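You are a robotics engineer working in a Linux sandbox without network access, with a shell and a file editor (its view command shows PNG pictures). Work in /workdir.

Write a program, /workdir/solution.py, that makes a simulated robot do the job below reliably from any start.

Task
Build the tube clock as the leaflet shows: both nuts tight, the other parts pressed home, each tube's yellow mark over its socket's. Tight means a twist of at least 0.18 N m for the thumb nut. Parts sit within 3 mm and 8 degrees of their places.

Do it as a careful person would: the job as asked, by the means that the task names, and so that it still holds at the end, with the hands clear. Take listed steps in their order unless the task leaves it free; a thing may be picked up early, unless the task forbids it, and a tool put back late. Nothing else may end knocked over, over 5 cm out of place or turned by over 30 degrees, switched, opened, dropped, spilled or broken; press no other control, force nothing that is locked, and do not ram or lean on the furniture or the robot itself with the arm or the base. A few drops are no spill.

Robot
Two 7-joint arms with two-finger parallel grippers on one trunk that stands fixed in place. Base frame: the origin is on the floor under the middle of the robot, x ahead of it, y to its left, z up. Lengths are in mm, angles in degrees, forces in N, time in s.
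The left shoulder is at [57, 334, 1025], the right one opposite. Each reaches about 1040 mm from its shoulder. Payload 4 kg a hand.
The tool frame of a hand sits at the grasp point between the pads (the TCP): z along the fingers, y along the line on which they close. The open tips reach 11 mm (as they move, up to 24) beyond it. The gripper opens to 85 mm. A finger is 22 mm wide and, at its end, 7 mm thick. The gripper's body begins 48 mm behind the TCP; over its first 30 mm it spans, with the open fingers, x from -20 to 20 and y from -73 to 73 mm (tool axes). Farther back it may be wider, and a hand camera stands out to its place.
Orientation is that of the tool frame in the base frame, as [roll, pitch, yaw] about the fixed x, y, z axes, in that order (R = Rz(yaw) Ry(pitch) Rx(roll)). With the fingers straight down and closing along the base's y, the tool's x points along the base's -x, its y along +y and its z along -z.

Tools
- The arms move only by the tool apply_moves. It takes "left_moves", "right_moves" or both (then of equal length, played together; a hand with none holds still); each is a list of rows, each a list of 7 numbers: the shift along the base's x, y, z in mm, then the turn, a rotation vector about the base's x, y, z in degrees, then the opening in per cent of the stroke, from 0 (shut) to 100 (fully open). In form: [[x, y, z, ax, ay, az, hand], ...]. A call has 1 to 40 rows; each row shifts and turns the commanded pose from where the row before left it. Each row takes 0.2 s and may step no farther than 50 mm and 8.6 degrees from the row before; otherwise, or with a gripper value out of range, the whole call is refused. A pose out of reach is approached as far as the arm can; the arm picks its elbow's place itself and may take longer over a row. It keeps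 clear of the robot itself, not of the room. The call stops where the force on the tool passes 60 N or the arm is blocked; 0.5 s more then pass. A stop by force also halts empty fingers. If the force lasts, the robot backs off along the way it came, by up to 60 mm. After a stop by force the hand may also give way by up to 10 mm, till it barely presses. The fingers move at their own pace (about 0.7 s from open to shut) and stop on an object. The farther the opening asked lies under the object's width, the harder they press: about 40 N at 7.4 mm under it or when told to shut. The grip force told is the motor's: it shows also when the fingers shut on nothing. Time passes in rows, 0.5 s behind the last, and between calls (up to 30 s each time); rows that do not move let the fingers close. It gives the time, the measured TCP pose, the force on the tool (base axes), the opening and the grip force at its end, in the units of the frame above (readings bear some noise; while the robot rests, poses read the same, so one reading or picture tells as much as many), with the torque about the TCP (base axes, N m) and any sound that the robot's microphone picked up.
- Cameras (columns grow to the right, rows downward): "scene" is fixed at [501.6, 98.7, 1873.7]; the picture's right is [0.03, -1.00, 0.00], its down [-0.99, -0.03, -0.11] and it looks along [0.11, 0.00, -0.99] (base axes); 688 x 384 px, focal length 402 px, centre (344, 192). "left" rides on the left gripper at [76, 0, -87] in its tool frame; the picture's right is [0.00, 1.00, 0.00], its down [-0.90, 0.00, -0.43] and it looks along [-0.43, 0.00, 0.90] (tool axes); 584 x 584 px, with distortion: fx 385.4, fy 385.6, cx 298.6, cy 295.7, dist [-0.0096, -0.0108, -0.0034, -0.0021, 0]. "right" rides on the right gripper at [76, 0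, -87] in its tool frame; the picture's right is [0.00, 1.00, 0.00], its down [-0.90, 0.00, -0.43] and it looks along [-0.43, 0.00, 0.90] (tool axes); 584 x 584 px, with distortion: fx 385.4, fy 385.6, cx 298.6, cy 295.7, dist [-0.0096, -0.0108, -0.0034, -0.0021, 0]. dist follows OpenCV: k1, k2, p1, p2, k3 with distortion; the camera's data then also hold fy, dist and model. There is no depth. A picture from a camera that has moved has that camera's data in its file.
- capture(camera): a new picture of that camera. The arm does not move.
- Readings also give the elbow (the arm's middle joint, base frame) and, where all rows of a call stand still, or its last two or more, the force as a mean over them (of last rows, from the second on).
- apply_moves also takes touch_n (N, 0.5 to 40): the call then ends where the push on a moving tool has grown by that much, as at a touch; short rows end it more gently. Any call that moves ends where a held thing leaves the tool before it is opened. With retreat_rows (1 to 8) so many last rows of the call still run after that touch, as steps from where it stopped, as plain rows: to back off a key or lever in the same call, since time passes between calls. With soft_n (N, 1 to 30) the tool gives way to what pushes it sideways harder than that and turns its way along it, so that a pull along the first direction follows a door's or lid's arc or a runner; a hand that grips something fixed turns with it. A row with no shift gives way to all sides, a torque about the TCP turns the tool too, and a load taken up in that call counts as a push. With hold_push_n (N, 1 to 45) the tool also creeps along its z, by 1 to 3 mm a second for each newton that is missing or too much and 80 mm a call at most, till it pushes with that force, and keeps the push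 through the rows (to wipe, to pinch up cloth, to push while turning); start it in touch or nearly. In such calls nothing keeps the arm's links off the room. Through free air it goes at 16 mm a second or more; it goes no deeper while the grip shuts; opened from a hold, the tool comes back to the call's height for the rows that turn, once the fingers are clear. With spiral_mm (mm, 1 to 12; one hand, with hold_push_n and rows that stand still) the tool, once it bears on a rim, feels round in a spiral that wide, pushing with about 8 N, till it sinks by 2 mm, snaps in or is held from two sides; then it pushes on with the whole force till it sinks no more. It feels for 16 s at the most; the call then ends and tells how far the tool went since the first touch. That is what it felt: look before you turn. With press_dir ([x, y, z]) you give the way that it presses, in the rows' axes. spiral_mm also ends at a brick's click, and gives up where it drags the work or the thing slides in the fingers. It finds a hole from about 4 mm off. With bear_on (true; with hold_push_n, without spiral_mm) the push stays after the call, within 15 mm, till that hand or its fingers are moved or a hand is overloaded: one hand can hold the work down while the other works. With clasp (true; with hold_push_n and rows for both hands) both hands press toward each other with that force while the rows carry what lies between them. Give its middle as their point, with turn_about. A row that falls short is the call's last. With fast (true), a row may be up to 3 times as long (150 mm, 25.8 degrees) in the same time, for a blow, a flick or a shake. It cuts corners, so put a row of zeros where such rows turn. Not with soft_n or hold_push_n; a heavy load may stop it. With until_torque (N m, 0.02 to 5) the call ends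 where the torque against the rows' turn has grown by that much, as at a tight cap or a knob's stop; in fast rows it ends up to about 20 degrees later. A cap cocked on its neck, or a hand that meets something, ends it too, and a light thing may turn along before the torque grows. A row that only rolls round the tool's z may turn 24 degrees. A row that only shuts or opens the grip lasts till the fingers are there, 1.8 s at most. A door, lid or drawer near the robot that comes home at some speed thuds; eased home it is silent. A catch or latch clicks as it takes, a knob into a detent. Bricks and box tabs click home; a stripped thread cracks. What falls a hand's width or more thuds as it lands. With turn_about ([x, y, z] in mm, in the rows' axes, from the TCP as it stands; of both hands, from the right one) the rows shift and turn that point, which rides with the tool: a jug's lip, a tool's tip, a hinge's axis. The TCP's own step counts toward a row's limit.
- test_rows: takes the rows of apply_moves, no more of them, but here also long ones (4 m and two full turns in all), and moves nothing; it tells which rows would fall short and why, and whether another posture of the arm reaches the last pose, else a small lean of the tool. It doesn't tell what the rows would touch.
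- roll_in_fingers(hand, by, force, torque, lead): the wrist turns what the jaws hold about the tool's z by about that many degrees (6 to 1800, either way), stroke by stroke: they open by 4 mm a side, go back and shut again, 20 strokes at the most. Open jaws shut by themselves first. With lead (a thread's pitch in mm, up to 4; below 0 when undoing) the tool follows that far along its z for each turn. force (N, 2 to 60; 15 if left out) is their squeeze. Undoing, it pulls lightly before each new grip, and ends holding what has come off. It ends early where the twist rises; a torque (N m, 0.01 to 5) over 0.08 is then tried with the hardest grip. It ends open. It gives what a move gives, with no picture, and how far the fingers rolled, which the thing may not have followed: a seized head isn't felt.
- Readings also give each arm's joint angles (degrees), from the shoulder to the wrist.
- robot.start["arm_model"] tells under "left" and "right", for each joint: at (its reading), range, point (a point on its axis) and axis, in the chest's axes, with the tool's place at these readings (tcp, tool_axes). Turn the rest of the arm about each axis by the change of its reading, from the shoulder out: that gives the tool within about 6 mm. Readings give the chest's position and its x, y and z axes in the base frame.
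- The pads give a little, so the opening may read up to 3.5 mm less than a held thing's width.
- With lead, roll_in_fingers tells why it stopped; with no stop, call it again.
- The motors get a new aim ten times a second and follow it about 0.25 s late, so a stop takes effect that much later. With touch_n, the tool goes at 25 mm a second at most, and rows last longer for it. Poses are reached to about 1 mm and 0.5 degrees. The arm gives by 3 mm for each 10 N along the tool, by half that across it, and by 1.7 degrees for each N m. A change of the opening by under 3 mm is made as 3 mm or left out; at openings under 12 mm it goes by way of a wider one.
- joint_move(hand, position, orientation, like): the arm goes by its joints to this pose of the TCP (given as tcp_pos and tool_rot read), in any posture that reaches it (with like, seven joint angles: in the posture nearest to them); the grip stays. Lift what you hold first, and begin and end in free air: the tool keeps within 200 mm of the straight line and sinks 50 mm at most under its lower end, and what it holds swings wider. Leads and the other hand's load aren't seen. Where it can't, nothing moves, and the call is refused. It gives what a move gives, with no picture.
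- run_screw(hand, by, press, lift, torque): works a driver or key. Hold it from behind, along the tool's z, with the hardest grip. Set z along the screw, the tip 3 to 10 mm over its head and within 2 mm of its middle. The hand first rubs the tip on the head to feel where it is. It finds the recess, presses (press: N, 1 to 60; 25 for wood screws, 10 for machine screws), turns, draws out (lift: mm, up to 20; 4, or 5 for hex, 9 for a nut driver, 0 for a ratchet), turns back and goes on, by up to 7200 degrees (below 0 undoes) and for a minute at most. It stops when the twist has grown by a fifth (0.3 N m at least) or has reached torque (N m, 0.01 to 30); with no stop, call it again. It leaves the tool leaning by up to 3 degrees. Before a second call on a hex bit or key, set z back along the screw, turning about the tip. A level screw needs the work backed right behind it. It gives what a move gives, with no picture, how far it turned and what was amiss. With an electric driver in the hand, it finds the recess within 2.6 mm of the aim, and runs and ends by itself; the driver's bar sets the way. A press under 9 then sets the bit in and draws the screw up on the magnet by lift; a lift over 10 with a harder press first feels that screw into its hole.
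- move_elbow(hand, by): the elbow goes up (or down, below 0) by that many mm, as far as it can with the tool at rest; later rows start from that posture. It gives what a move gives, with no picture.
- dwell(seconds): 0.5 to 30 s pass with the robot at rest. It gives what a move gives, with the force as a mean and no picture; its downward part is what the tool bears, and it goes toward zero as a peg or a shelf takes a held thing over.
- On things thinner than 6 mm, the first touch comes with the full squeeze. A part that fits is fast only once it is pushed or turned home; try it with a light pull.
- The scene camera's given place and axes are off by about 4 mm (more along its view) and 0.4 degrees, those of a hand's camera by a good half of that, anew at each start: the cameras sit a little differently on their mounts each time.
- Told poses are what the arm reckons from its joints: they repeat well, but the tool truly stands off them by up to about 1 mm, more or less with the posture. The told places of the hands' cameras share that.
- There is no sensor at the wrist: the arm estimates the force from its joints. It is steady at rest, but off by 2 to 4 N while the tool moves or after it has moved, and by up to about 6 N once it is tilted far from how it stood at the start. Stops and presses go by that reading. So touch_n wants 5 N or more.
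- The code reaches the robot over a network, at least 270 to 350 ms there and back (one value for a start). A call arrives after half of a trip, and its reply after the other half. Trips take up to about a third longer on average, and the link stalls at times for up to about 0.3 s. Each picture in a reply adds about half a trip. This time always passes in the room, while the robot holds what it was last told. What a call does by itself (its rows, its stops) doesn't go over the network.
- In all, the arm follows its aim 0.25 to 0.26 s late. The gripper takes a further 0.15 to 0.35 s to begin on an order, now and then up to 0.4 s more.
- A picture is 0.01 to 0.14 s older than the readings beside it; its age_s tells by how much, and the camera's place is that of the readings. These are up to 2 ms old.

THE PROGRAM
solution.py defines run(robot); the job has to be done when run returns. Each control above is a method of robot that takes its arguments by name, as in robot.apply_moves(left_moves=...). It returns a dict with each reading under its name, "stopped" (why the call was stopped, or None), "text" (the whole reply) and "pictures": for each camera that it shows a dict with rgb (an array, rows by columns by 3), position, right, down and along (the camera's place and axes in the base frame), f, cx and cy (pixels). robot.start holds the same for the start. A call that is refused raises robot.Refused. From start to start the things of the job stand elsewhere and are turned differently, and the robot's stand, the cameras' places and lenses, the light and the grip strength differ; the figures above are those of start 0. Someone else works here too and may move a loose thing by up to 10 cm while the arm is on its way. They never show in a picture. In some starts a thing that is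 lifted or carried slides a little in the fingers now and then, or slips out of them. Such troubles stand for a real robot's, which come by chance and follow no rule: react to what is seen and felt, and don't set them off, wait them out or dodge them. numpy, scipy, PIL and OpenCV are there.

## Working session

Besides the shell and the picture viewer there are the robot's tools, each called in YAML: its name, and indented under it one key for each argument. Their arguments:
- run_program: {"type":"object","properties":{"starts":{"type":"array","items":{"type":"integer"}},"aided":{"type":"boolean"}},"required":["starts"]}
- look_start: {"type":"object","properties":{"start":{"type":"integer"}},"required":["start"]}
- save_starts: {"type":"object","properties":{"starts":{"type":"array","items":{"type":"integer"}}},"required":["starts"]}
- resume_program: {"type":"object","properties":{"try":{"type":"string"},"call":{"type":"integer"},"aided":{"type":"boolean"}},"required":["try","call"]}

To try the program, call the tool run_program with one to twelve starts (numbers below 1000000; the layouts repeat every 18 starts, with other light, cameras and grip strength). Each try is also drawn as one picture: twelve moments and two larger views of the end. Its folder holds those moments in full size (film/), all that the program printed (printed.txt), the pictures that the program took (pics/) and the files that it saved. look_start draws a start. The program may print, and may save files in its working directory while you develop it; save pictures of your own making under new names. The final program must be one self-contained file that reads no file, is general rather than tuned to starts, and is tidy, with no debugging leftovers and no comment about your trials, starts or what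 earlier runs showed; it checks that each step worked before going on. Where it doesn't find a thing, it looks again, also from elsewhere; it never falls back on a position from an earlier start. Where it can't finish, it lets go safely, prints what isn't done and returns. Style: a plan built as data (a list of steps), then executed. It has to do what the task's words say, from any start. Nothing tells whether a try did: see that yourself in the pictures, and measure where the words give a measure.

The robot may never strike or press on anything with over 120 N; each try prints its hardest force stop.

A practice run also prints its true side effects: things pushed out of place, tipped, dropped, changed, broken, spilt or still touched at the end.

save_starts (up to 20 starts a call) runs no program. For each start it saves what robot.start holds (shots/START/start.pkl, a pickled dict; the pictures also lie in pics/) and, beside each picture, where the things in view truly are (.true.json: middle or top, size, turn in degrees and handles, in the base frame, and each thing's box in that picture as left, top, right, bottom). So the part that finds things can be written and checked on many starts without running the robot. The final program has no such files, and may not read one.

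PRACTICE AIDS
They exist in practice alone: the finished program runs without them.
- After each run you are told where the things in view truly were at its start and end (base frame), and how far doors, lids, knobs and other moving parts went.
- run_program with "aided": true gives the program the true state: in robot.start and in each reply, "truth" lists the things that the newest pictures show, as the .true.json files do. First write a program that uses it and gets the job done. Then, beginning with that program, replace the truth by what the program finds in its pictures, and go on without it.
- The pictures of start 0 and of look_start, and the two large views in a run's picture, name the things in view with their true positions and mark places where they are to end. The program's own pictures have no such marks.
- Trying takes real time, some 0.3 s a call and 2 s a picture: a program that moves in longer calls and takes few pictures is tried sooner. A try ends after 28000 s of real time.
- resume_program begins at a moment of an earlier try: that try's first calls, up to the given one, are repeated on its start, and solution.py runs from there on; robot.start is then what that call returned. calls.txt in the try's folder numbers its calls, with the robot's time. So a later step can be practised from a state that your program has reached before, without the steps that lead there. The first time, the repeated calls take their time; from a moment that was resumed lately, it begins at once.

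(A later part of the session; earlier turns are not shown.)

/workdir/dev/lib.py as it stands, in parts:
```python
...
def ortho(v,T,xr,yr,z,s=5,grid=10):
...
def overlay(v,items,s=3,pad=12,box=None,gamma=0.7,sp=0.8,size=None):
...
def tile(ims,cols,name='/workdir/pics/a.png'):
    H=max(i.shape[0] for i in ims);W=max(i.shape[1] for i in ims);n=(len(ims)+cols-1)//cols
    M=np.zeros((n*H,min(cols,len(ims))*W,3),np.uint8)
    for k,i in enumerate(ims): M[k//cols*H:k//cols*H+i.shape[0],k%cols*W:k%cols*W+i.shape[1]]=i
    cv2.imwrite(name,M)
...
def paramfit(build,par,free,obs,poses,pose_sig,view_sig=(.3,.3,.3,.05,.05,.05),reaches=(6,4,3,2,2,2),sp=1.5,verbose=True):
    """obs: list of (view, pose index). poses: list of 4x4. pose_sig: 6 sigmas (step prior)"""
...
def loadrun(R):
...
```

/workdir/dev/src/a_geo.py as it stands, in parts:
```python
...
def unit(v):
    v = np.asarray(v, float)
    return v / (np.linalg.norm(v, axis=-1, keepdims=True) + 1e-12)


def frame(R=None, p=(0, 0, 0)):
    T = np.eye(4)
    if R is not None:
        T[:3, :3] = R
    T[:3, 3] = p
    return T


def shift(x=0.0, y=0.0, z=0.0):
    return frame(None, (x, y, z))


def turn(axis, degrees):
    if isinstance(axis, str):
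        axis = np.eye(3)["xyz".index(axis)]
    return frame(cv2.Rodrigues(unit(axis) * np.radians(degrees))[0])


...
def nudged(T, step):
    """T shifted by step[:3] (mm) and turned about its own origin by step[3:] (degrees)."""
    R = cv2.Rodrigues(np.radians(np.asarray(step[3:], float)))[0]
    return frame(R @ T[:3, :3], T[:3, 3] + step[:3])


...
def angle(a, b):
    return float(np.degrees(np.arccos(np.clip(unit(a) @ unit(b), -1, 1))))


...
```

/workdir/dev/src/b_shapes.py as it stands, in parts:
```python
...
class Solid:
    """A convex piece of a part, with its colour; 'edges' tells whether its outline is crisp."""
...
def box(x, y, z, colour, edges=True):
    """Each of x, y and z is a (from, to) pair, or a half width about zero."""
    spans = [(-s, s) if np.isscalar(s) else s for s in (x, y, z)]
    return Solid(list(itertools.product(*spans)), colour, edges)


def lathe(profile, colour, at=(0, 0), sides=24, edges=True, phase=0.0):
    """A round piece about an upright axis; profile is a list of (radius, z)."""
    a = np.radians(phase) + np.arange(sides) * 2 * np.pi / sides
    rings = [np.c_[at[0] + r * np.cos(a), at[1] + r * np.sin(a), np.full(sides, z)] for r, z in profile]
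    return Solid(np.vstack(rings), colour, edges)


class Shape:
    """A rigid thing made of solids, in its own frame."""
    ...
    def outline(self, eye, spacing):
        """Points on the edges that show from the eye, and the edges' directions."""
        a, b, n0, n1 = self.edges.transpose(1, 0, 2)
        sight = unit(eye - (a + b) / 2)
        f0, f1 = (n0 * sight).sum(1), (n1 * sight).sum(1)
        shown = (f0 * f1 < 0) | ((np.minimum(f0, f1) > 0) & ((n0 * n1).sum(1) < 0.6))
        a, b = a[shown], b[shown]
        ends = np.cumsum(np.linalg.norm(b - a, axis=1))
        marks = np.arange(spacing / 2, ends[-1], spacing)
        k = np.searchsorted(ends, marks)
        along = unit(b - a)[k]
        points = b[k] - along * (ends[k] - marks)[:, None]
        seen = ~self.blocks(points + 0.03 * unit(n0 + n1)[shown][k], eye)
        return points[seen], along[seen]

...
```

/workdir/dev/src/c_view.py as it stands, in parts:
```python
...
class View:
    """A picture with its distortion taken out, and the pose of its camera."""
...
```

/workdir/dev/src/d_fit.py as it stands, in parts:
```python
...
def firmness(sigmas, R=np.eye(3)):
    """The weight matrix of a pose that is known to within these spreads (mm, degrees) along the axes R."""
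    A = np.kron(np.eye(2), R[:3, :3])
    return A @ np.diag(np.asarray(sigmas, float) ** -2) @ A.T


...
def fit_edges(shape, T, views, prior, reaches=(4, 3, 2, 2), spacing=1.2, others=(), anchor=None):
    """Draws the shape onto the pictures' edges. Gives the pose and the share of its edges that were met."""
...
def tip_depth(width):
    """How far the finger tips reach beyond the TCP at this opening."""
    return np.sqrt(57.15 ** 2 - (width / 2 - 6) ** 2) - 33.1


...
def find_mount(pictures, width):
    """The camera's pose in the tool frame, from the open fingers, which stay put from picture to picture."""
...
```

View /workdir/pics/a.png

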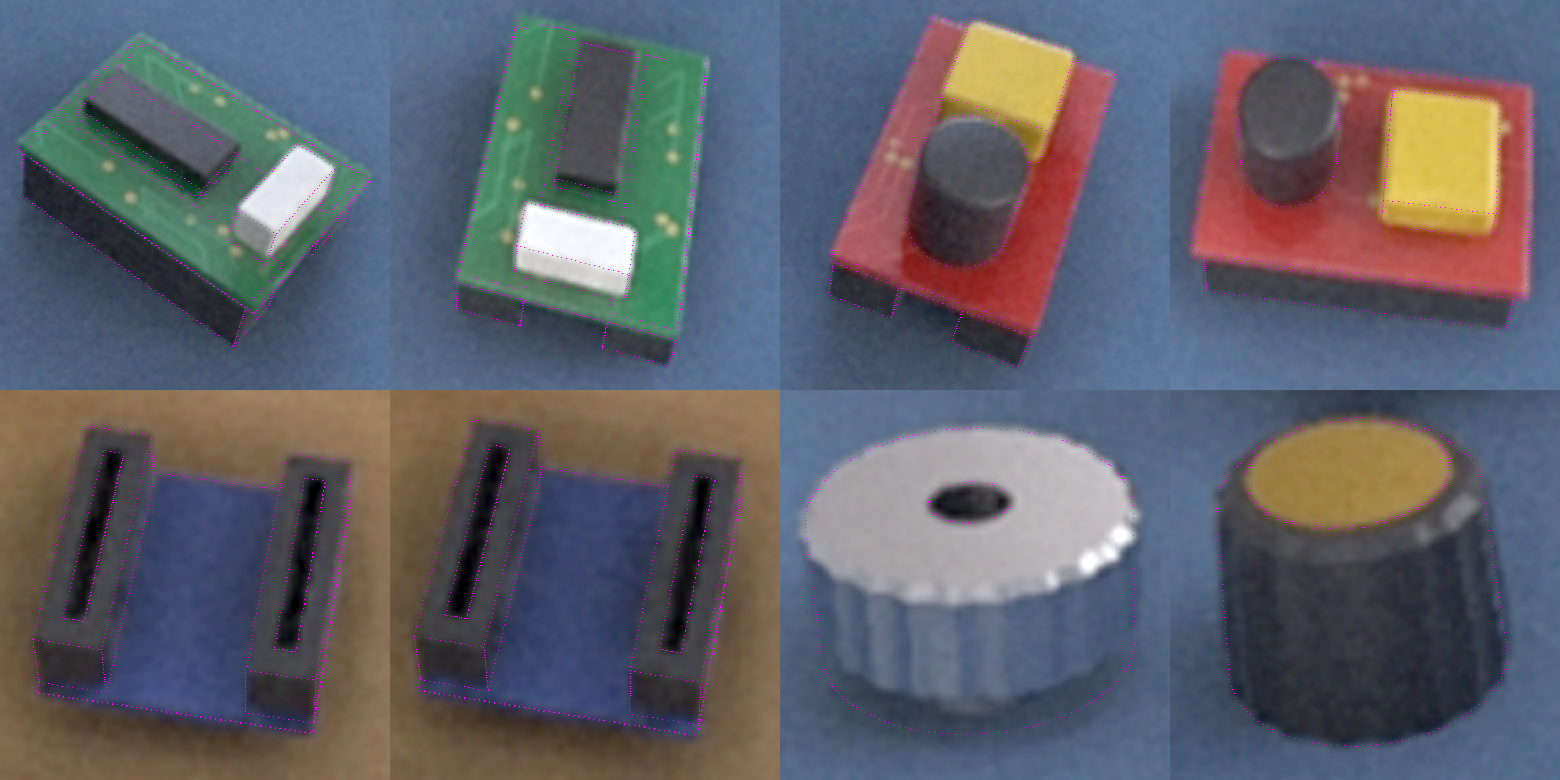

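```bash
cd /workdir; cat > /tmp/t.py <<'EOF'
exec(open('/workdir/dev/lib.py').read())
V=loadrun('runs/007_start0')
T=shift(632,529,760)@turn('z',148)
T2=shift(554,184,772)@turn('z',-28)
ims=[ortho(V['L00'],T,(-42,42),(-16,16),0,9,5),ortho(V['L02'],T@turn('x',40),(-42,42),(-16,16),0,9,5),ortho(V['L03'],T@turn('x',-5),(-42,42),(-16,16),0,9,5),ortho(V['L05'],T2,(-42,42),(-16,16),0,9,5),
ortho(V['L09'],shift(562,264,762)@turn('z',-90)@turn('x',90)@turn('z',90),(-10,74),(-16,16),0,9,5),ortho(V['L08'],shift(562,264,762)@turn('z',-90),(-175,35),(-30,50),14,3.6,10),ortho(V['R13'],shift(717,-220,762)@turn('z',-90),(-130,130),(-30,30),16.6,2.9,10),overlay(V['L06'],[(Shape([box(1,1,1,'k')]),T2)],s=2.4,box=(170,210,460,330))]
tile(ims,2)
EOF
python3 /tmp/t.py
```

```text
L [-3.14 -1.21 -0.13 -0.12 -0.01 -0.18] 0.77
R [ 3.57 -2.36 -5.01 -0.13  0.01 -0.07] 0.78
```

View /workdir/pics/a.png

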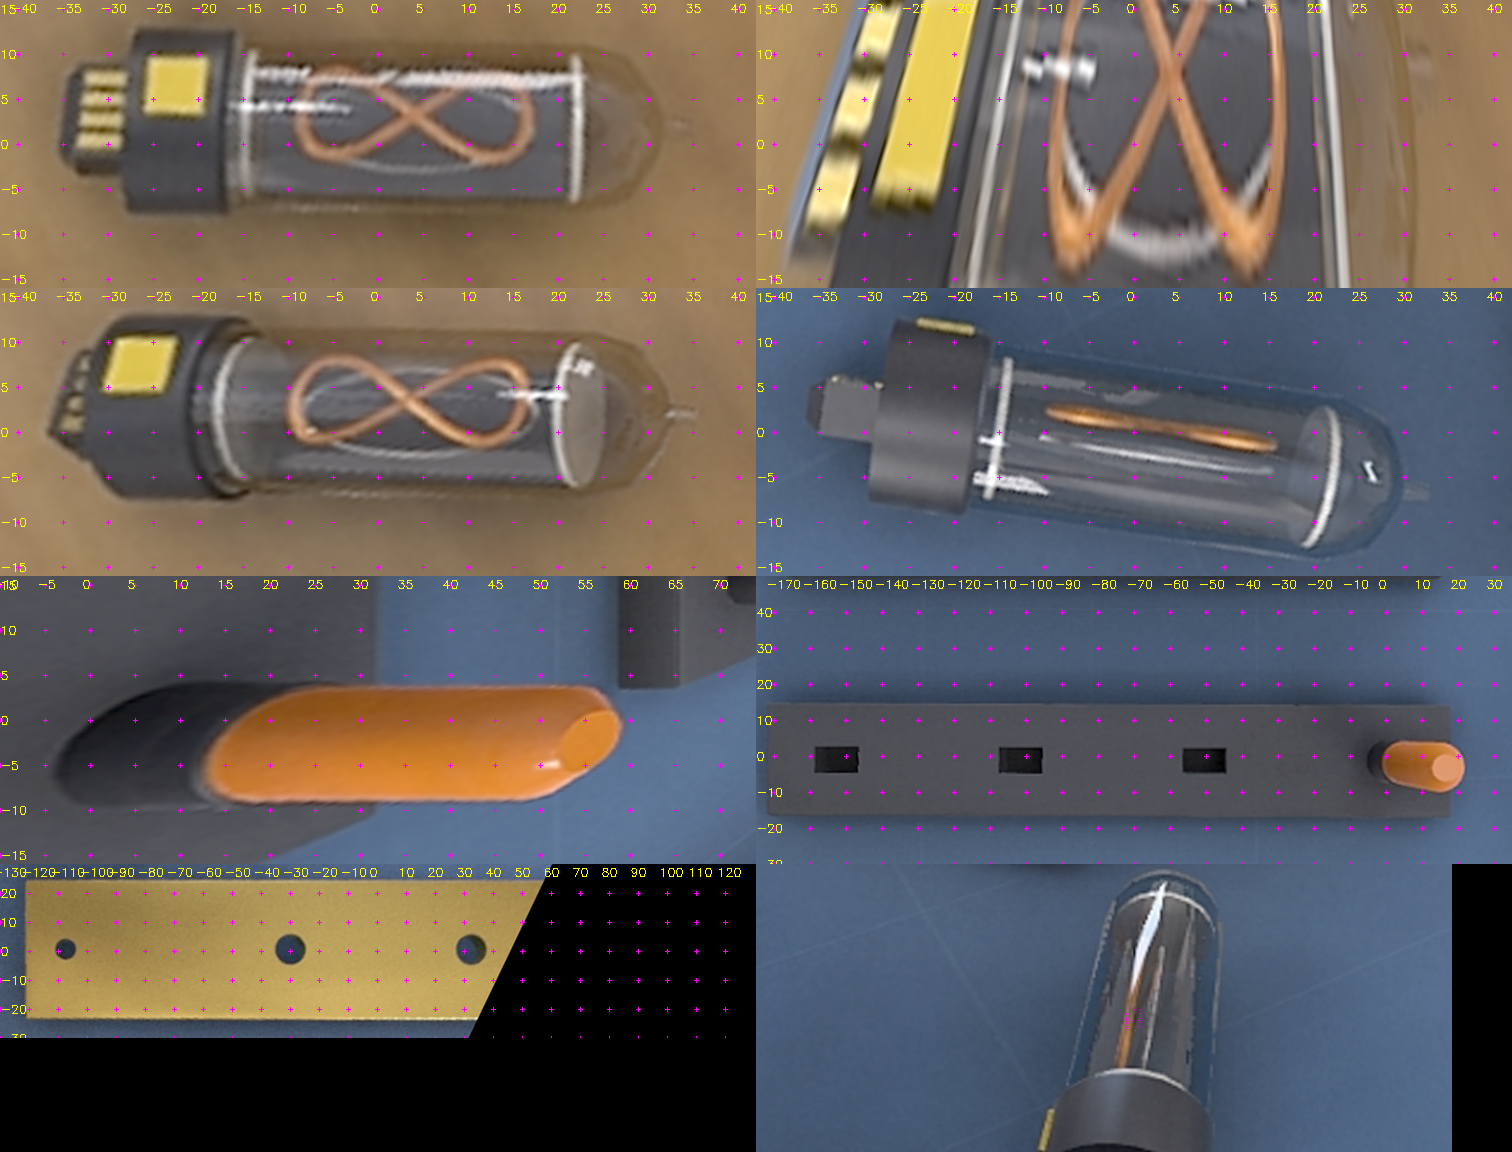

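```bash
cd /workdir; cat > /tmp/t.py <<'EOF'
exec(open('/workdir/dev/lib.py').read())
V=loadrun('runs/007_start0')
def lie(c,head,roll): return shift(*c)@turn('z',head)@turn('y',91)@turn('z',roll)@shift(0,0,-35)
def tube(p):
    return Shape([Solid([(sx*(p['px']-c),sy*(p['py']-c),z) for sx in(-1,1) for sy in(-1,1) for c,z in((p['pc'],p['p0']),(0,p['p0']+p['pc']*1.5),(0,8))],'k'),lathe([(p['r'],8),(p['r'],p['c1'])],'k'),box(p['mw'],(-p['my'],-9),(p['m0'],p['m1']),'y'),
     lathe([(p['dr'],p['d0']),(p['dr'],p['d0']+.3)],'w'),lathe([(p['dr'],p['d1']),(p['dr'],p['d1']+.3)],'w')])
par=dict(px=5.5,py=3,pc=1,p0=0,r=10,c1=19,mw=3,my=10.6,m0=10.5,m1=16.5,dr=7.8,d0=21,d1=57)
ims=[]
vs=[V['L%02d'%k] for k in range(5)]
T=lie((631.5,527,760),148,-90-12)
par,(T,)=paramfit(tube,par,[k for k in par if k not in('dr','d0','d1')],[(v,0) for v in vs],[T],[2,2,.5,8,8,2],reaches=(6,5,4,3,2,2,2),sp=.7,view_sig=(.4,.4,.4,.02,.02,.02))
ims+=[overlay(vs[k],[(tube(par),T)],size=390,pad=6,sp=.5) for k in (0,1,2,4)]
print(T)
def lamp(p): return Shape([lathe([(p['r0'],8),(p['r0'],p['z1'])],'k'),lathe([(p['r'],p['z1']),(p['r'],p['z2']),(p['r3'],p['z3']),(p['r2'],p['z'])],'o')])
par=dict(r0=6.2,z1=18,r=6,z2=48,r3=5,z3=51.5,r2=3,z=54)
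vs=[V['L%02d'%k] for k in (8,9,10)]
par,Ts=paramfit(lamp,par,[k for k in par if k!='z3'],[(v,i) for v in vs for i in(0,1)],[shift(561,263,766),shift(631,263,766)],[2,2,.3,.5,.5,.01],reaches=(6,5,4,3,2,2,2),sp=.7,view_sig=(.2,.2,.2,.02,.02,.02))
ims+=[overlay(vs[k],[(lamp(par),Ts[0])],size=390,pad=6,sp=.5) for k in (1,2)]
def plate(p): return Shape([box(122,24,(0,p['t']),'y')]+[lathe([(r,p['t']),(r,p['t']+.03)],'k',(s*x,0)) for s in(-1,1) for x,r in((p['x1'],p['r1']),(p['x2'],p['r2']))])
par=dict(t=4,x1=108,r1=3.6,x2=31,r2=5.2)
vs=[V['R%02d'%k] for k in (13,14,15,16)]
par,Ts=paramfit(plate,par,list(par),[(v,0) for v in vs],[shift(717.5,-220.5,774.5)@turn('z',-90)],[2,2,.3,.2,.2,.5],reaches=(6,5,4,3,2,2,2),sp=1,view_sig=(.4,.4,.4,.02,.02,.02))
ims+=[overlay(vs[k],[(plate(par),Ts[0])],s=1.3,box=(60,150,360,450),sp=.5) for k in (1,3)]
tile(ims,4)
EOF
python3 /tmp/t.py
```

```text
L [-3.14 -1.21 -0.13 -0.12 -0.01 -0.18] 0.77
R [ 3.57 -2.36 -5.01 -0.13  0.01 -0.07] 0.78
med 0.302 px=5.35(0.09) py=3.71(0.34) pc=1.20(0.17) p0=0.72(0.10) r=10.13(0.04) c1=19.16(0.07) mw=2.54(0.30) my=13.47(0.31) m0=11.20(0.19) m1=17.62(0.23)
  pose moved [-0.72 -0.55 -0.76 -1.88  3.08 -0.7 ]
[[  0.54   0.07  -0.84 660.46]
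 [  0.83   0.13   0.54 507.91]
 [  0.15  -0.99   0.01 759.86]
 [  0.     0.     0.     1.  ]]
med 0.128 r0=5.60(0.04) z1=21.97(0.19) r=5.52(0.02) z2=49.73(0.22) r3=4.45(0.15) r2=2.97(0.04) z=53.78(0.18)
  pose moved [-0.43 -0.47 -0.34 -0.01  0.27 -0.  ]
  pose moved [-1.   -0.66 -0.6   0.02  0.24  0.  ]
med 0.147 t=3.82(0.06) x1=108.54(0.08) r1=3.48(0.06) x2=31.17(0.05) r2=5.16(0.04)
  pose moved [ 0.06  0.13  0.36 -0.13  0.09 -0.12]
```

View /workdir/pics/a.png

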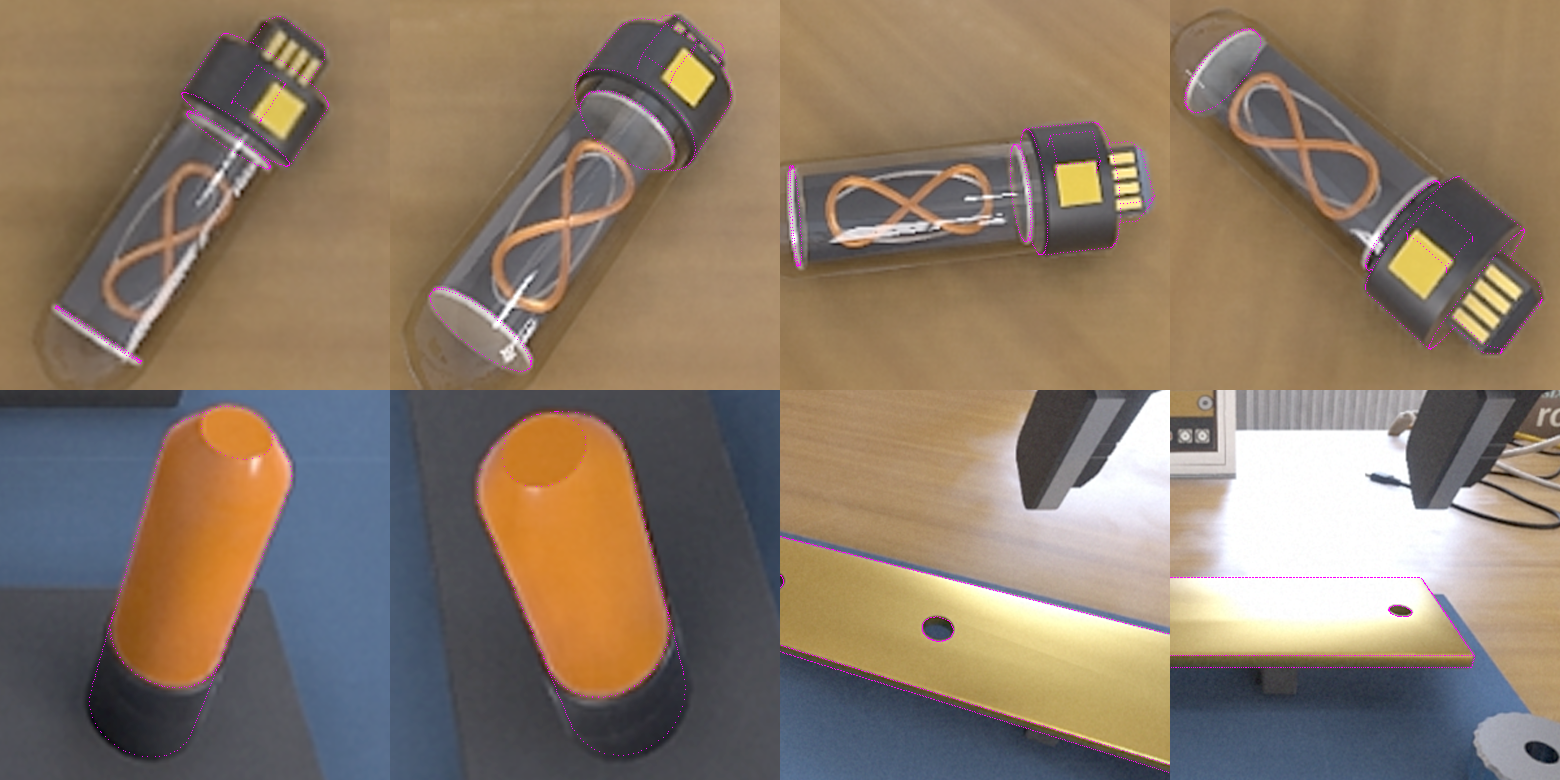

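```bash
cd /workdir; cat > /tmp/t.py <<'EOF'
exec(open('/workdir/dev/lib.py').read())
rows=[]
for f in sorted(glob.glob('runs/00[3467]_start0/*.pkl')):
    d=pickle.load(open(f,'rb')); r=d['r']
    for h in('left','right'):
        T=frame(Rotation.from_euler('xyz',r[h+'_tool_rot'],degrees=True).as_matrix(),r[h+'_tcp_pos'])
        if np.linalg.norm(T[:3,3]-d['pic']['position'])>130: continue
        s=1 if h=='left' else -1
        S=np.array([60,330*s,1025.]); W=T[:3,3]-309.5*T[:3,2]; E=np.array(r[h+'_elbow']); n=unit(W-S)
        up=unit(UP-n*n[2]); side=np.cross(up,n)*s; psi=np.degrees(np.arctan2((E-S)@side,(E-S)@up))
        fa=unit(W-E); ax=unit(np.cross(fa,T[:3,2])); phi=np.degrees(np.arctan2(ax@T[:3,0],ax@T[:3,1]))
        q=r[h+'_joint angles']
        rows.append('%s %s d%.0f psi%.0f q5 %.0f q6 %.0f/%.0f q7 %.0f/%.0f'%(f[7]+f[16:-4],h[0],np.linalg.norm(W-S),psi,q[4],q[5],angle(fa,T[:3,2]),q[6],phi))
print(' | '.join(rows[::2]))
EOF
python3 /tmp/t.py
```

```text
3leaf r d651 psi8 q5 57 q6 29/30 q7 116/66 | 3leaf1 r d735 psi71 q5 52 q6 53/53 q7 163/18 | 3leaf3 r d706 psi29 q5 56 q6 41/42 q7 137/44 | 3leaf5 r d735 psi59 q5 48 q6 48/49 q7 166/15 | 4baseL2 l d735 psi56 q5 37 q6 105/106 q7 160/-21 | 4baseR r d587 psi5 q5 31 q6 38/39 q7 126/56 | 4driver r d664 psi21 q5 17 q6 76/76 q7 158/24 | 4knob r d663 psi21 q5 16 q6 75/76 q7 153/28 | 4nut r d630 psi19 q5 16 q6 69/69 q7 147/34 | 4plate2 r d509 psi8 q5 51 q6 16/17 q7 122/61 | 4power2 r d401 psi-5 q5 54 q6 8/9 q7 101/83 | 4timer2 r d728 psi40 q5 36 q6 71/72 q7 172/9 | 4tube1b l d399 psi23 q5 88 q6 31/33 q7 80/-100 | 4tube3 l d605 psi45 q5 49 q6 61/62 q7 170/-11 | 6L00 l d735 psi79 q5 50 q6 110/111 q7 155/-26 | 6L02 l d734 psi69 q5 54 q6 103/104 q7 154/-26 | 6L04 l d499 psi27 q5 72 q6 39/40 q7 99/-81 | 6L06 l d541 psi34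 q5 70 q6 40/41 q7 117/-64 | 6L08 l d672 psi100 q5 93 q6 102/104 q7 175/-5 | 6L10 l d636 psi69 q5 87 q6 102/103 q7 58/-122 | 6L12 l d679 psi83 q5 78 q6 104/105 q7 127/-53 | 6Lg25 l d679 psi83 q5 78 q6 104/105 q7 127/-53 | 6R00 r d714 psi22 q5 21 q6 89/89 q7 143/38 | 6R02 r d713 psi18 q5 16 q6 81/82 q7 165/16 | 6R04 r d567 psi7 q5 31 q6 28/28 q7 140/42 | 6R06 r d588 psi105 q5 94 q6 84/85 q7 175/5 | 6R08 r d654 psi86 q5 90 q6 101/102 q7 111/69 | 7L01 l d566 psi92 q5 91 q6 85/86 q7 153/-27 | 7L03 l d564 psi109 q5 94 q6 96/97 q7 175/-5 | 7L05 l d619 psi80 q5 67 q6 97/98 q7 128/-52 | 7L07 l d454 psi67 q5 92 q6 83/85 q7 61/-119 | 7L09 l d429 psi74 q5 92 q6 73/74 q7 108/-72 | 7L11 l d632 psi83 q5 81 q6 88/89 q7 150/-31 | 7R00 r d698 psi23 q5 14 q6 93/93 q7 158/23 | 7R02 r d481 psi79 q5 82 q6 56/57 q7 173/8 | 7R04 r d504 psi84 q5 102 q6 96/97 q7 73/107 | 7R06 r d485 psi68 q5 82 q6 74/76 q7 97/83 | 7R08 r d472 psi111 q5 89 q6 92/93 q7 175/5 | 7R10 r d735 psi94 q5 91 q6 91/92 q7 170/10 | 7R12 r d732 psi92 q5 100 q6 84/85 q7 138/42 | 7R14 r d576 psi104 q5 102 q6 92/94 q7 147/32 | 7R16 r d458 psi103 q5 126 q6 88/89 q7 114/65
```

```bash
cd /workdir; cat > /tmp/t.py <<'EOF'
exec(open('/workdir/dev/lib.py').read())
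V=loadrun('runs/006_start0')
B=shift(662,50,762)@turn('z',-90)
par=dict(zb=28.5,bx=122.2,by=52.6,sy=-30.5,sz=39,hx=5.8,hy=3.3,s1=14.5,s2=73.5,s3=102.5,lx=44,lr=3.25,lz=39,my=26,gx=-63,rx=63,gw=19,gh=14,bw=16,bh=16,rw=18,rh=12,px=108,pr=6,pz=57.3,tr=3,tz=74,kx=31,kr=4.4,kz=62.7,qr=2.9,qz=74,cw=6.1,cz=38.3,hg=8.5,hb=10.5,hr=6.5,hw=1.8,hz=31,hl=2,sw=12,sr=2.5,lw=7,pin=36.5)
def rbox(x,y,w,z0,z1,r):
    a=np.radians([0,30,60,90]);P=[]
    for sx in(-1,1):
        for sy in(-1,1):
            for e in a:
                for t in a: 
                    P.append((x+sx*(w-r+r*np.cos(e)*np.cos(t)),y+sy*(w-r+r*np.cos(e)*np.sin(t)),z1-r+r*np.sin(e))) if e<1.5 or t==0 else None
            for t in a: P.append((x+sx*(w-r+r*np.cos(t)),y+sy*(w-r+r*np.sin(t)),z0))
    return Solid(P,'w',False)
def build(p):
    z=p['zb']; S=[box(128,58,(0,z-1.5),'b',False),box(p['bx'],p['by'],(z-.05,z),'k')]
    for s in (-1,1):
        for k in ('s1','s2','s3'):
            x=s*p[k]; S+=[box((x-p['sw'],x+p['sw']),(p['sy']-p['sw'],p['sy']+p['sw']),(z,p['sz']-0.05),'w',False),box((x-p['hx'],x+p['hx']),(p['sy']-p['hy'],p['sy']+p['hy']),(p['sz']-0.05,p['sz']),'h')]
        x=s*p['lx']; S+=[box((x-7,x+7),(p['sy']-7,p['sy']+7),(z,p['lz']-0.05),'w',False),lathe([(p['lr'],p['lz']-.05),(p['lr'],p['lz'])],'h',(x,p['sy']))]
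        a=(s*p['px'],p['my']); S+=[lathe([(p['pr'],z),(p['pr'],p['pz'])],'y',a,6,phase=30),lathe([(p['tr'],p['pz']),(p['tr'],p['tz']-1),(p['tr']-1,p['tz'])],'s',a)]
        x=s*p['kx'];a=(x,p['my']); S+=[box((x-p['cw'],x+p['cw']),(p['my']-p['cw'],p['my']+p['cw']),(z,p['cz']),'g'),lathe([(p['kr'],p['cz']),(p['kr'],p['kz'])],'s',a),lathe([(p['qr'],p['kz']),(p['qr'],p['qz']-.7),(p['qr']-.7,p['qz'])],'s',a)]
    for x,w,h,r in ((p['gx'],p['gw'],p['gh'],p['hg']),(0,p['bw'],p['bh'],p['hb']),(p['rx'],p['rw'],p['rh'],p['hr'])):
        S.append(box((x-w,x+w),(p['my']-h,p['my']+h),(z,z+0.05),'c'))
        for s in (-1,1):
            S.append(box((x-w+2+p['hl'],x+w-2-p['hl']),(p['my']+s*r-p['hw'],p['my']+s*r+p['hw']),(z+.1,p['hz']),'k'))
            S.append(box((x-w+6,x+w-6),(p['my']+s*r-.7,p['my']+s*r+.7),(z+.1,p['pin']),'k',False))
    return Shape(S)
free=[k for k in par if k not in('sw','sr','lw','pin')]
par,(B,)=paramfit(build,par,free,[(v,0) for v in V.values()],[B],[1,1,.01,.01,.01,.2],sp=2.5,reaches=(4,3,2,2,2),view_sig=(.4,.4,.4,.08,.08,.08))
sh=build(par)
tile([overlay(V[n],[(sh,B)],s=5,box=(200,170,500,290)) for n in('L04',)],1)
EOF
python3 /tmp/t.py
```

```text
L [-3.13 -1.23 -0.12 -0.13 -0.01 -0.19] 0.85
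R [ 3.58 -2.34 -5.01 -0.12  0.01 -0.06] 0.85
med 0.237 zb=29.04(0.21) bx=122.47(0.13) by=52.49(0.06) sy=-30.82(0.06) sz=40.06(0.20) hx=5.77(0.04) hy=2.50(0.03) s1=14.57(0.06) s2=73.70(0.10) s3=102.73(0.12) lx=43.89(0.10) lr=3.06(0.07) lz=39.98(0.24) my=25.65(0.05) gx=-63.42(0.10) rx=63.42(0.08) gw=19.23(0.07) gh=14.36(0.08) bw=16.13(0.04) bh=16.62(0.06) rw=18.02(0.05) rh=11.96(0.12) px=107.49(0.12) pr=5.90(0.04) pz=57.88(0.22) tr=2.99(0.04) tz=74.19(0.27) kx=31.06(0.05) kr=4.23(0.04) kz=62.66(0.20) qr=2.82(0.05) qz=73.90(0.30) cw=6.09(0.05) cz=38.54(0.24) hg=8.47(0.05) hb=10.43(0.04) hr=6.45(0.04) hw=1.47(0.04) hz=31.04(0.21) hl=2.04(0.06)
  pose moved [ 0.1  -0.19 -0.    0.    0.   -0.06]
```

View /workdir/pics/a.png

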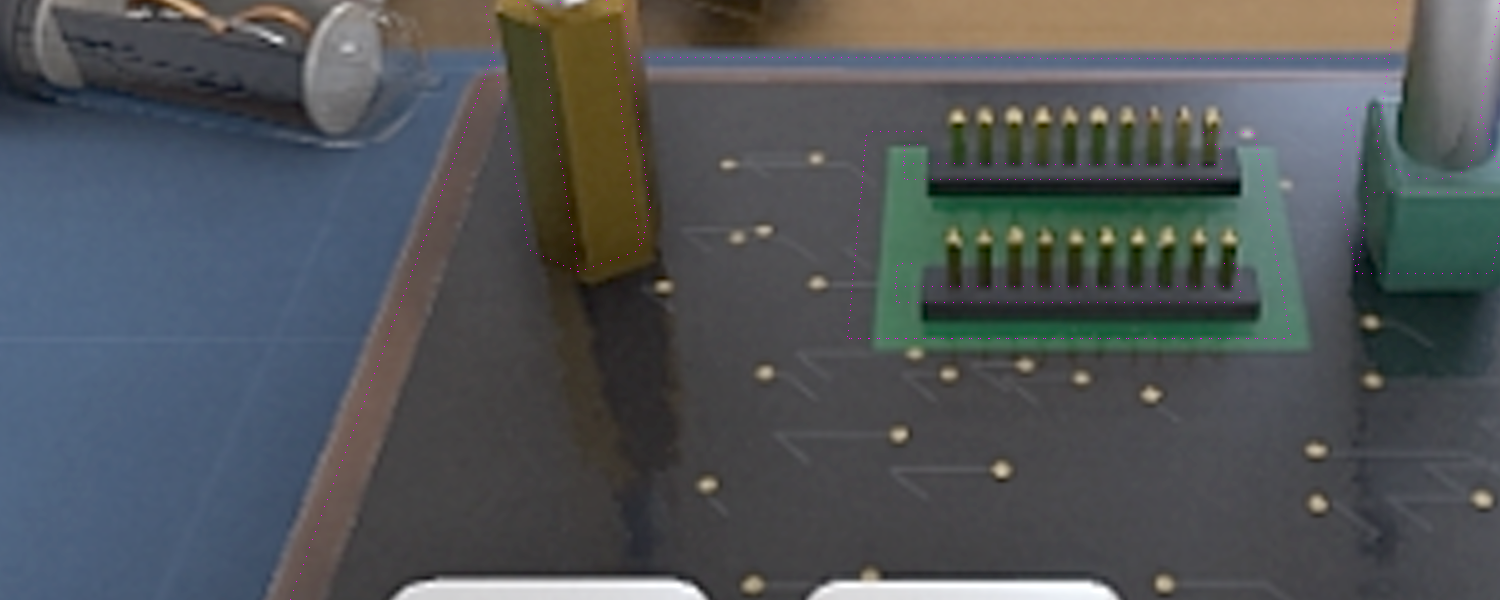

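```bash
cd /workdir; python3 - <<'EOF'
s=open('/tmp/t.py').read()
s=s.replace("par,(B,)=paramfit(build,par,free","""sh=build(par)
for n,v in V.items():
    T,met=fit_edges(sh,B,[v],firmness([2,2,2,.15,.15,.15]),(9,7,5,3,2,2),2.0)
    print(n,gap(B,T),round(met,2),end=' | ' if n[-1] in '02468' else '\\n')
    v.T=B@inv(T)@v.T
par,(B,)=paramfit(build,par,free""").replace("reaches=(4,3,2,2,2)","reaches=(3,2,2,2)").replace("not in('sw'","not in('px','sw'")
open('/tmp/t.py','w').write(s)
EOF
python3 /tmp/t.py
```

```text
L [-3.13 -1.23 -0.12 -0.13 -0.01 -0.19] 0.85
R [ 3.58 -2.34 -5.01 -0.12  0.01 -0.06] 0.85
L00 [-1.31 -1.46 -1.17  0.09  0.17 -0.1 ] 0.59 | L01 [-1.05 -1.54 -0.74  0.01  0.11 -0.14] 0.52
L02 [-1.13 -1.41 -0.85  0.14  0.26 -0.09] 0.56 | L03 [-0.97 -1.16 -0.76  0.05 -0.12 -0.09] 0.61
L04 [-0.86 -1.63 -0.92 -0.12 -0.24 -0.15] 0.7 | L05 [-0.85 -0.9  -1.21  0.02 -0.09 -0.11] 0.71
L06 [-0.76 -1.28 -0.85  0.11 -0.32 -0.09] 0.77 | L07 [-1.23 -1.97 -0.36  0.02 -0.27 -0.02] 0.66
L08 [-1.04 -1.83 -0.6   0.15 -0.19 -0.07] 0.52 | L09 [-1.18 -1.43 -0.78 -0.08  0.05 -0.03] 0.57
L10 [-0.8  -1.1  -1.21  0.15 -0.01 -0.22] 0.6 | L11 [-1.63 -1.25 -0.99  0.02  0.05 -0.17] 0.58
L12 [-1.21 -1.24 -1.26  0.02 -0.05 -0.01] 0.63 | R00 [ 0.63 -0.61  1.84 -0.02  0.12 -0.03] 0.58 | R01 [ 0.99 -0.25  2.02  0.05  0.04 -0.  ] 0.59
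R02 [ 1.02 -0.34  1.58  0.01 -0.02 -0.02] 0.6 | R03 [ 1.11 -0.39  2.    0.02 -0.39 -0.18] 0.61
R04 [ 1.55 -0.63  1.53 -0.05 -0.27 -0.07] 0.71 | R05 [ 1.07 -0.67  2.03 -0.13 -0.09 -0.13] 0.6
R06 [ 1.25 -0.85  2.06 -0.11 -0.02 -0.14] 0.62 | R07 [ 1.3  -0.64  1.91 -0.01 -0.3  -0.04] 0.69
R08 [ 0.63 -0.81  1.26 -0.08 -0.03  0.12] 0.66 | med 0.161 zb=28.58(0.10) bx=122.12(0.03) by=52.82(0.03) sy=-30.92(0.03) sz=39.03(0.10) hx=5.82(0.02) hy=3.31(0.01) s1=14.50(0.03) s2=73.54(0.04) s3=102.53(0.04) lx=44.00(0.04) lr=3.26(0.02) lz=39.02(0.11) my=26.04(0.03) gx=-63.02(0.03) rx=63.07(0.03) gw=19.06(0.03) gh=14.09(0.03) bw=15.98(0.02) bh=16.01(0.03) rw=17.99(0.03) rh=12.07(0.03) pr=6.01(0.02) pz=57.02(0.11) tr=3.01(0.03) tz=73.68(0.14) kx=31.01(0.02) kr=4.41(0.02) kz=62.57(0.12) qr=2.90(0.03) qz=73.58(0.13) cw=6.18(0.03) cz=38.44(0.17) hg=8.50(0.03) hb=10.48(0.03) hr=6.48(0.03) hw=2.42(0.02) hz=30.96(0.10) hl=2.03(0.03)
  pose moved [ 0.29 -0.01  0.   -0.    0.01 -0.03]
```

```bash
cd /workdir; python3 - <<'EOF'
s=open('dev/src/b_shapes.py').read()
s=s.replace('''        f0, f1 = (n0 * sight).sum(1), (n1 * sight).sum(1)
        shown = (f0 * f1 < 0) | ((np.minimum(f0, f1) > 0) & ((n0 * n1).sum(1) < 0.6))
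''','''        shown = (n0 * sight).sum(1) * (n1 * sight).sum(1) < 0
''')
s=s.replace('"""Points on the edges that show from the eye, and the edges\' directions."""','"""Points on the solids\' outlines as far as they show from the eye, and the outlines\' directions."""')
open('dev/src/b_shapes.py','w').write(s)
EOF
cat > dev/src/e_kit.py <<'EOF'
# ---------------------------------------------------------------- the kit
# Every part has z up and its front towards -y as it sits in the finished clock, with z = 0 at its foot.

BOARD_Z, SOCKET_Z, SOCKET_Y, REAR_Y = 28.5, 39.0, -31.0, 26.0
TUBE_XS, LAMP_XS = (-102.5, -73.5, -14.5, 14.5, 73.5, 102.5), (-44.0, 44.0)
POST_XS, SHAFT_XS = (-108.0, 108.0), (-31.0, 31.0)
MODULES = {"driver": (-63.0, 17, 12, "green"), "timer": (0.0, 14, 14, "navy"), "power": (63.0, 16, 10, "red")}


def about(middle, half):
    return middle - half, middle + half


def base_shape():
    solids = [box(128, 58, (0, 27), "brown", False), box(122.1, 52.8, (BOARD_Z - 0.05, BOARD_Z), "black")]
    rim = (SOCKET_Z - 0.05, SOCKET_Z)
    for x in TUBE_XS:
        solids += [box(about(x, 12), about(SOCKET_Y, 12), (BOARD_Z, rim[0]), "white", False),
                   box(about(x, 5.8), about(SOCKET_Y, 3.3), rim, "grey")]
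    for x in LAMP_XS:
        solids += [box(about(x, 7), about(SOCKET_Y, 7), (BOARD_Z, rim[0]), "white", False),
                   lathe([(3.27, z) for z in rim], "grey", (x, SOCKET_Y))]
    for x in POST_XS:
        solids += [lathe([(6, BOARD_Z), (6, 57)], "brass", (x, REAR_Y), 6, phase=30),
                   lathe([(3, 57), (3, 72.7), (2, 73.7)], "silver", (x, REAR_Y), 16)]
    for x in SHAFT_XS:
        solids += [box(about(x, 6.2), about(REAR_Y, 6.2), (BOARD_Z, 38.5), "green"),
                   lathe([(4.4, 38.5), (4.4, 62.5)], "silver", (x, REAR_Y), 16),
                   lathe([(2.9, 62.5), (2.9, 72.9), (2.2, 73.6)], "silver", (x, REAR_Y), 16)]
    for x, length, width, colour in MODULES.values():
        solids.append(box(about(x, length + 2), about(REAR_Y, width + 2), (BOARD_Z, BOARD_Z + 0.05), colour))
        for y in about(REAR_Y, width - 3.5):
            solids += [box(about(x, length - 2), about(y, 2.4), (BOARD_Z + 0.1, 31), "black"),
                       box(about(x, length - 4), about(y, 0.7), (31, 37), "brass", False)]
    return Shape(solids)


def module_shape(name, *fittings):
    _, length, width, colour = MODULES[name]
    solids = [box(length, width, (8.5, 10), colour), *fittings]
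    for y in about(0, width - 3.5):
        solids += [box(length - 1.05, about(y, 3.5), (0, 8.5), "black"),
                   box(length - 3.9, about(y, 1.05), (-0.05, 0), "black")]
    return Shape(solids)


def tube_shape():
    peg = [(sx * (5.5 - cut), sy * (3 - cut), z) for sx in (-1, 1) for sy in (-1, 1)
           for cut, z in ((1.1, 0), (0, 1.8), (0, 8))]
    return Shape([Solid(peg, "black"), lathe([(10.1, 8), (10.1, 19)], "black"),
                  box(3, (-10.6, -9), (10.5, 16.5), "yellow"),
                  lathe([(7.9, 20.7), (7.9, 57.3)], "smoke")])


def plate_shape():
    holes = [lathe([(radius, 4), (radius, 4.03)], "grey", (x, 0)) for xs, radius in ((POST_XS, 3.5), (SHAFT_XS, 5.15))
             for x in xs]
    return Shape([box(122, 24, (0, 4), "brass"), *holes])


SHAPES = {
    "driver": module_shape("driver", box((-14.4, 3.7), 3.5, (10, 12.2), "black"), box((9.5, 14.5), 6, (10, 15.3), "white")),
    "timer": module_shape("timer", lathe([(7, 10), (7, 13.8)], "silver", (-4, 0))),
    "power": module_shape("power", box((-12.5, -1.7), 5.4, (10, 16), "yellow"),
                          lathe([(4.9, 10), (4.9, 21.1), (4.3, 21.7)], "black", (8, 0))),
    "plate": plate_shape(),
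    "nut": Shape([lathe([(7, 0), (7, 5)], "silver"), lathe([(12.7, 5), (12.7, 14.5), (12.2, 15)], "silver"),
                  lathe([(3.15, -0.05), (3.15, 15.05)], "black")]),
    "knob": Shape([lathe([(11, 0), (9.95, 15.5), (8.5, 17)], "black"), lathe([(7.6, 17), (7.6, 17.2)], "yellow")]),
    "lamp": Shape([lathe([(2.2, 0), (3, 1.2), (3, 8)], "black", sides=16), lathe([(5.7, 8), (5.7, 22)], "black"),
                   lathe([(5.5, 22), (5.5, 49.7), (4.5, 51.6), (3, 53.8)], "orange")]),
    "tube": tube_shape(),
}
BASE = base_shape()

EOF
cat > dev/exp.py <<'EOF'
exec(open('/workdir/dev/lib.py').read())
LOG=open('log.txt','a')
def log(*a): print(*a,file=LOG,flush=True)
def down(yaw=0,tilt=0): return turn('z',yaw)@turn('y',-tilt)@frame(np.diag([-1.,1,-1]))
class A:
    n=0
    def __init__(s,robot,h):
        s.robot=robot;s.h=h;s.r=robot.start;s.aim=s.told();s.X=MOUNT;s.g=100;s.pics=[robot.start['pictures'][h]] if h in robot.start['pictures'] else []
    def told(s): return frame(Rotation.from_euler('xyz',s.r[s.h+'_tool_rot'],degrees=True).as_matrix(),s.r[s.h+'_tcp_pos'])
    def take(s,r,tag=''):
        s.r=r;h=s.h
        log(tag,h[0],r[h+'_tcp_pos'],r[h+'_tool_rot'],'F',r[h+'_contact_force'],'w',r[h+'_width'],r[h+'_gripper_force'],r['stopped'],r['t'])
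        for l in r['text'].split('\n'):
            if not l.startswith(('left_','right_','t:','chest','right joints','left joints')): log('    >',l)
        d=gap(s.aim,s.told())
        if r['stopped'] or np.linalg.norm(d[:3])>2.5 or np.linalg.norm(d[3:])>1: s.aim=s.told()
        return r
    def rows(s,T,step=45,wind=0):
        d=gap(s.aim,T)
        if wind:
            Q=turn(T[:3,2],wind/2)@frame(s.aim[:3,:3]); mid=frame(Q[:3,:3],(s.aim[:3,3]+T[:3,3])/2)
            return s.rows(mid,step)+s.rows(T,step)
        n=int(max(1,np.ceil(np.linalg.norm(d[:3])/step),np.ceil(np.linalg.norm(d[3:])/8)));s.aim=T.copy()
        return [[float(v) for v in d/n]+[float(s.g)]]*n
    def go(s,*Ts,step=45,tag='',wind=0,still=0,**k):
        R=[r for T in Ts for r in s.rows(T,step,wind)]+[[0,0,0,0,0,0,s.g]]*still
        for i in range(0,len(R),40):
            r=s.robot.apply_moves(**{s.h+'_moves':R[i:i+40]},**k)
        return s.take(r,tag)
    def call(s,name,**k):
        r=getattr(s.robot,name)(hand=s.h,**k); s.take(r,name); s.aim=s.told(); return r
    def grip(s,mm):
        s.g=float(np.clip(mm/85*100,0,100)); return s.go(s.aim,still=1,tag='grip')
    def push(s,n=5,tag='push',**k):
        r=s.go(s.aim,still=n,tag=tag,**k); s.aim=s.told(); return r
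    @property
    def w(s): return s.r[s.h+'_width']
    def look(s,name=None):
        c=s.robot.capture(camera=s.h);p=c['pictures'][s.h];v=View(p);s.tool=v.told@inv(MOUNT);v.T=s.tool@s.X;A.n+=1
        if s.w>84: s.pics.append(p)
        pickle.dump({'pic':p,'T':v.T,'tool':s.tool,'w':s.w,'truth':c.get('truth')},open('%s.pkl'%(name or 'v%03d'%A.n),'wb'))
        s.truth=c.get('truth')
        return v
    def calib(s):
        s.X,met=find_mount(s.pics,85.1);log('calib',gap(MOUNT,s.X),met)
    def others(s): return [(hand_shape(s.w),s.tool)]
def hand_shape(w):
    t=tip_depth(w)
    return Shape([b for s in(-1,1) for b in (box(11.5,sorted((s*(w/2-.3),s*(w/2+7.5))),(t-38,t+.3),'k',False),box(7,sorted((s*(w/2+6),s*(w/2+14))),(t-45,t),'k',False),box(20,sorted((s*(w/2+.5),s*(w/2+50))),(-60,t-30),'k',False))]+[box(20,40,(-80,-46),'k',False)])
def save(name,v,items,**k): cv2.imwrite(name+'.png',overlay(v,items,**k))
def findbase(a,v,B,others=(),reaches=(12,9,7,5,3,2,2)):
    B2,met=fit_edges(BASE,B,[v],firmness([3,3,3,.1,.1,1]),reaches,1.5,others=a.others()+list(others)); log('base',gap(B,B2),round(met,2)); return B2
def inhand(a,v,sh,G,sig=(2,.3,2,.5,3,.5)):
    """G: part in tool frame"""
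    T=a.tool@G; T2,met=fit_edges(sh,T,[v],firmness(sig,a.tool),(6,4,3,2,2,2),.7,others=a.others()); G2=inv(a.tool)@T2; log('inhand',gap(G,G2),round(met,2)); return G2
def truth(a,name):
    for t in a.truth or []:
        if name in t['name']: log('  truth',t['name'],t['centre'],t['yaw'],t['tilt'])
EOF
cat > solution.py <<'EOF'
exec(open('/workdir/dev/exp.py').read())
def run(robot):
    a=A(robot,'right')
    B=shift(663,49.5,763.8)@turn('z',-90)
    for name,T in (('power',shift(535.4,-155.5,763)@turn('z',156.4)),('driver',shift(610.5,-171.5,763)@turn('z',-131.7))):
        sh=SHAPES[name]; x,L,W,_=MODULES[name]
        tilt=0 if name=='power' else 30
        # tool in part frame: tool x (camera) on the part's +x side, leaning to +x
        tip=tip_depth(2*W)
        g=shift(0,0,1.5+11*np.sin(np.radians(tilt)))@turn('y',tilt)@frame(np.diag([1.,-1,-1]))@shift(0,0,-tip)
        if name=='power':
            a.go(shift(560,-150,950)@down(30)); a.look(); a.go(shift(560,-200,900)@down(0)); a.look(); a.calib()
            print(robot.test_rows(right_moves=[[0,0,0,0,0,-170,100],[400,0,0,0,0,0,100]]))
            g=g@turn('z',180) if False else g
        pre=T@g@shift(0,0,-45)
        log('yaw',np.degrees(np.arctan2(-pre[1,0],-pre[0,0])))
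        if name=='power': a.go(shift(560,-160,900)@down(0)); pre=pre@turn('z',180); g=g@turn('z',180); a.go(shift(540,-160,900)@down(120),); a.go(shift(0,0,30)@pre)
        else: a.go(shift(0,0,60)@pre)
        a.go(pre); v=a.look()
        T,met=fit_edges(sh,T,[v],firmness([2,2,1,.1,.1,2]),(6,4,3,2,2),.7,others=a.others()); log('fit',T[:3,3],met); save(name+'0',v,[(sh,T)],size=400)
        a.grip(2*W+16); a.go(T@g,step=15,touch_n=10); a.grip(0)
        a.go(shift(0,0,90)@a.aim,step=25); v=a.look(); G=inhand(a,v,sh,inv(g)); save(name+'1',v,[(sh,a.tool@G)],size=400,pad=30)
        goal=B@shift(x,REAR_Y,31)
        a.go(shift(0,0,70)@goal@inv(G)); a.go(shift(0,0,12)@goal@inv(G),step=20)
        for k in range(2):
            v=a.look(); B=findbase(a,v,B,[(sh,a.tool@G)]); G=inhand(a,v,sh,G); goal=B@shift(x,REAR_Y,31)
            d=gap(a.tool@G,shift(0,0,9)@goal); log('err',d); a.go(nudged(a.aim,gap(a.tool,shift(0,0,9)@goal@inv(G))))
        save(name+'2',v,[(sh,a.tool@G),(BASE,B)],s=1.5,box=(0,0,584,584))
        a.go(shift(0,0,-12)@a.aim,step=2,touch_n=6,tag='down'); v=a.look(); G=inhand(a,v,sh,G); log('err',gap(a.tool@G,goal))
        a.push(hold_push_n=25,spiral_mm=3,press_dir=[0,0,-1]); v=a.look(); G=inhand(a,v,sh,G); B=findbase(a,v,B,[(sh,a.tool@G)],(5,3,2,2)); log('err',gap(a.tool@G,B@shift(x,REAR_Y,31))); truth(a,name)
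        save(name+'3',v,[(sh,a.tool@G)],size=400,pad=30)
        a.grip(2*W+12); a.go(a.aim@shift(0,0,-50)); v=a.look(); save(name+'4',v,[(sh,B@shift(x,REAR_Y,31))],size=400,pad=30); truth(a,name)
        a.go(shift(-50,-100,60)@a.aim); a.grip(85)
EOF
```

```text
(no output)
```

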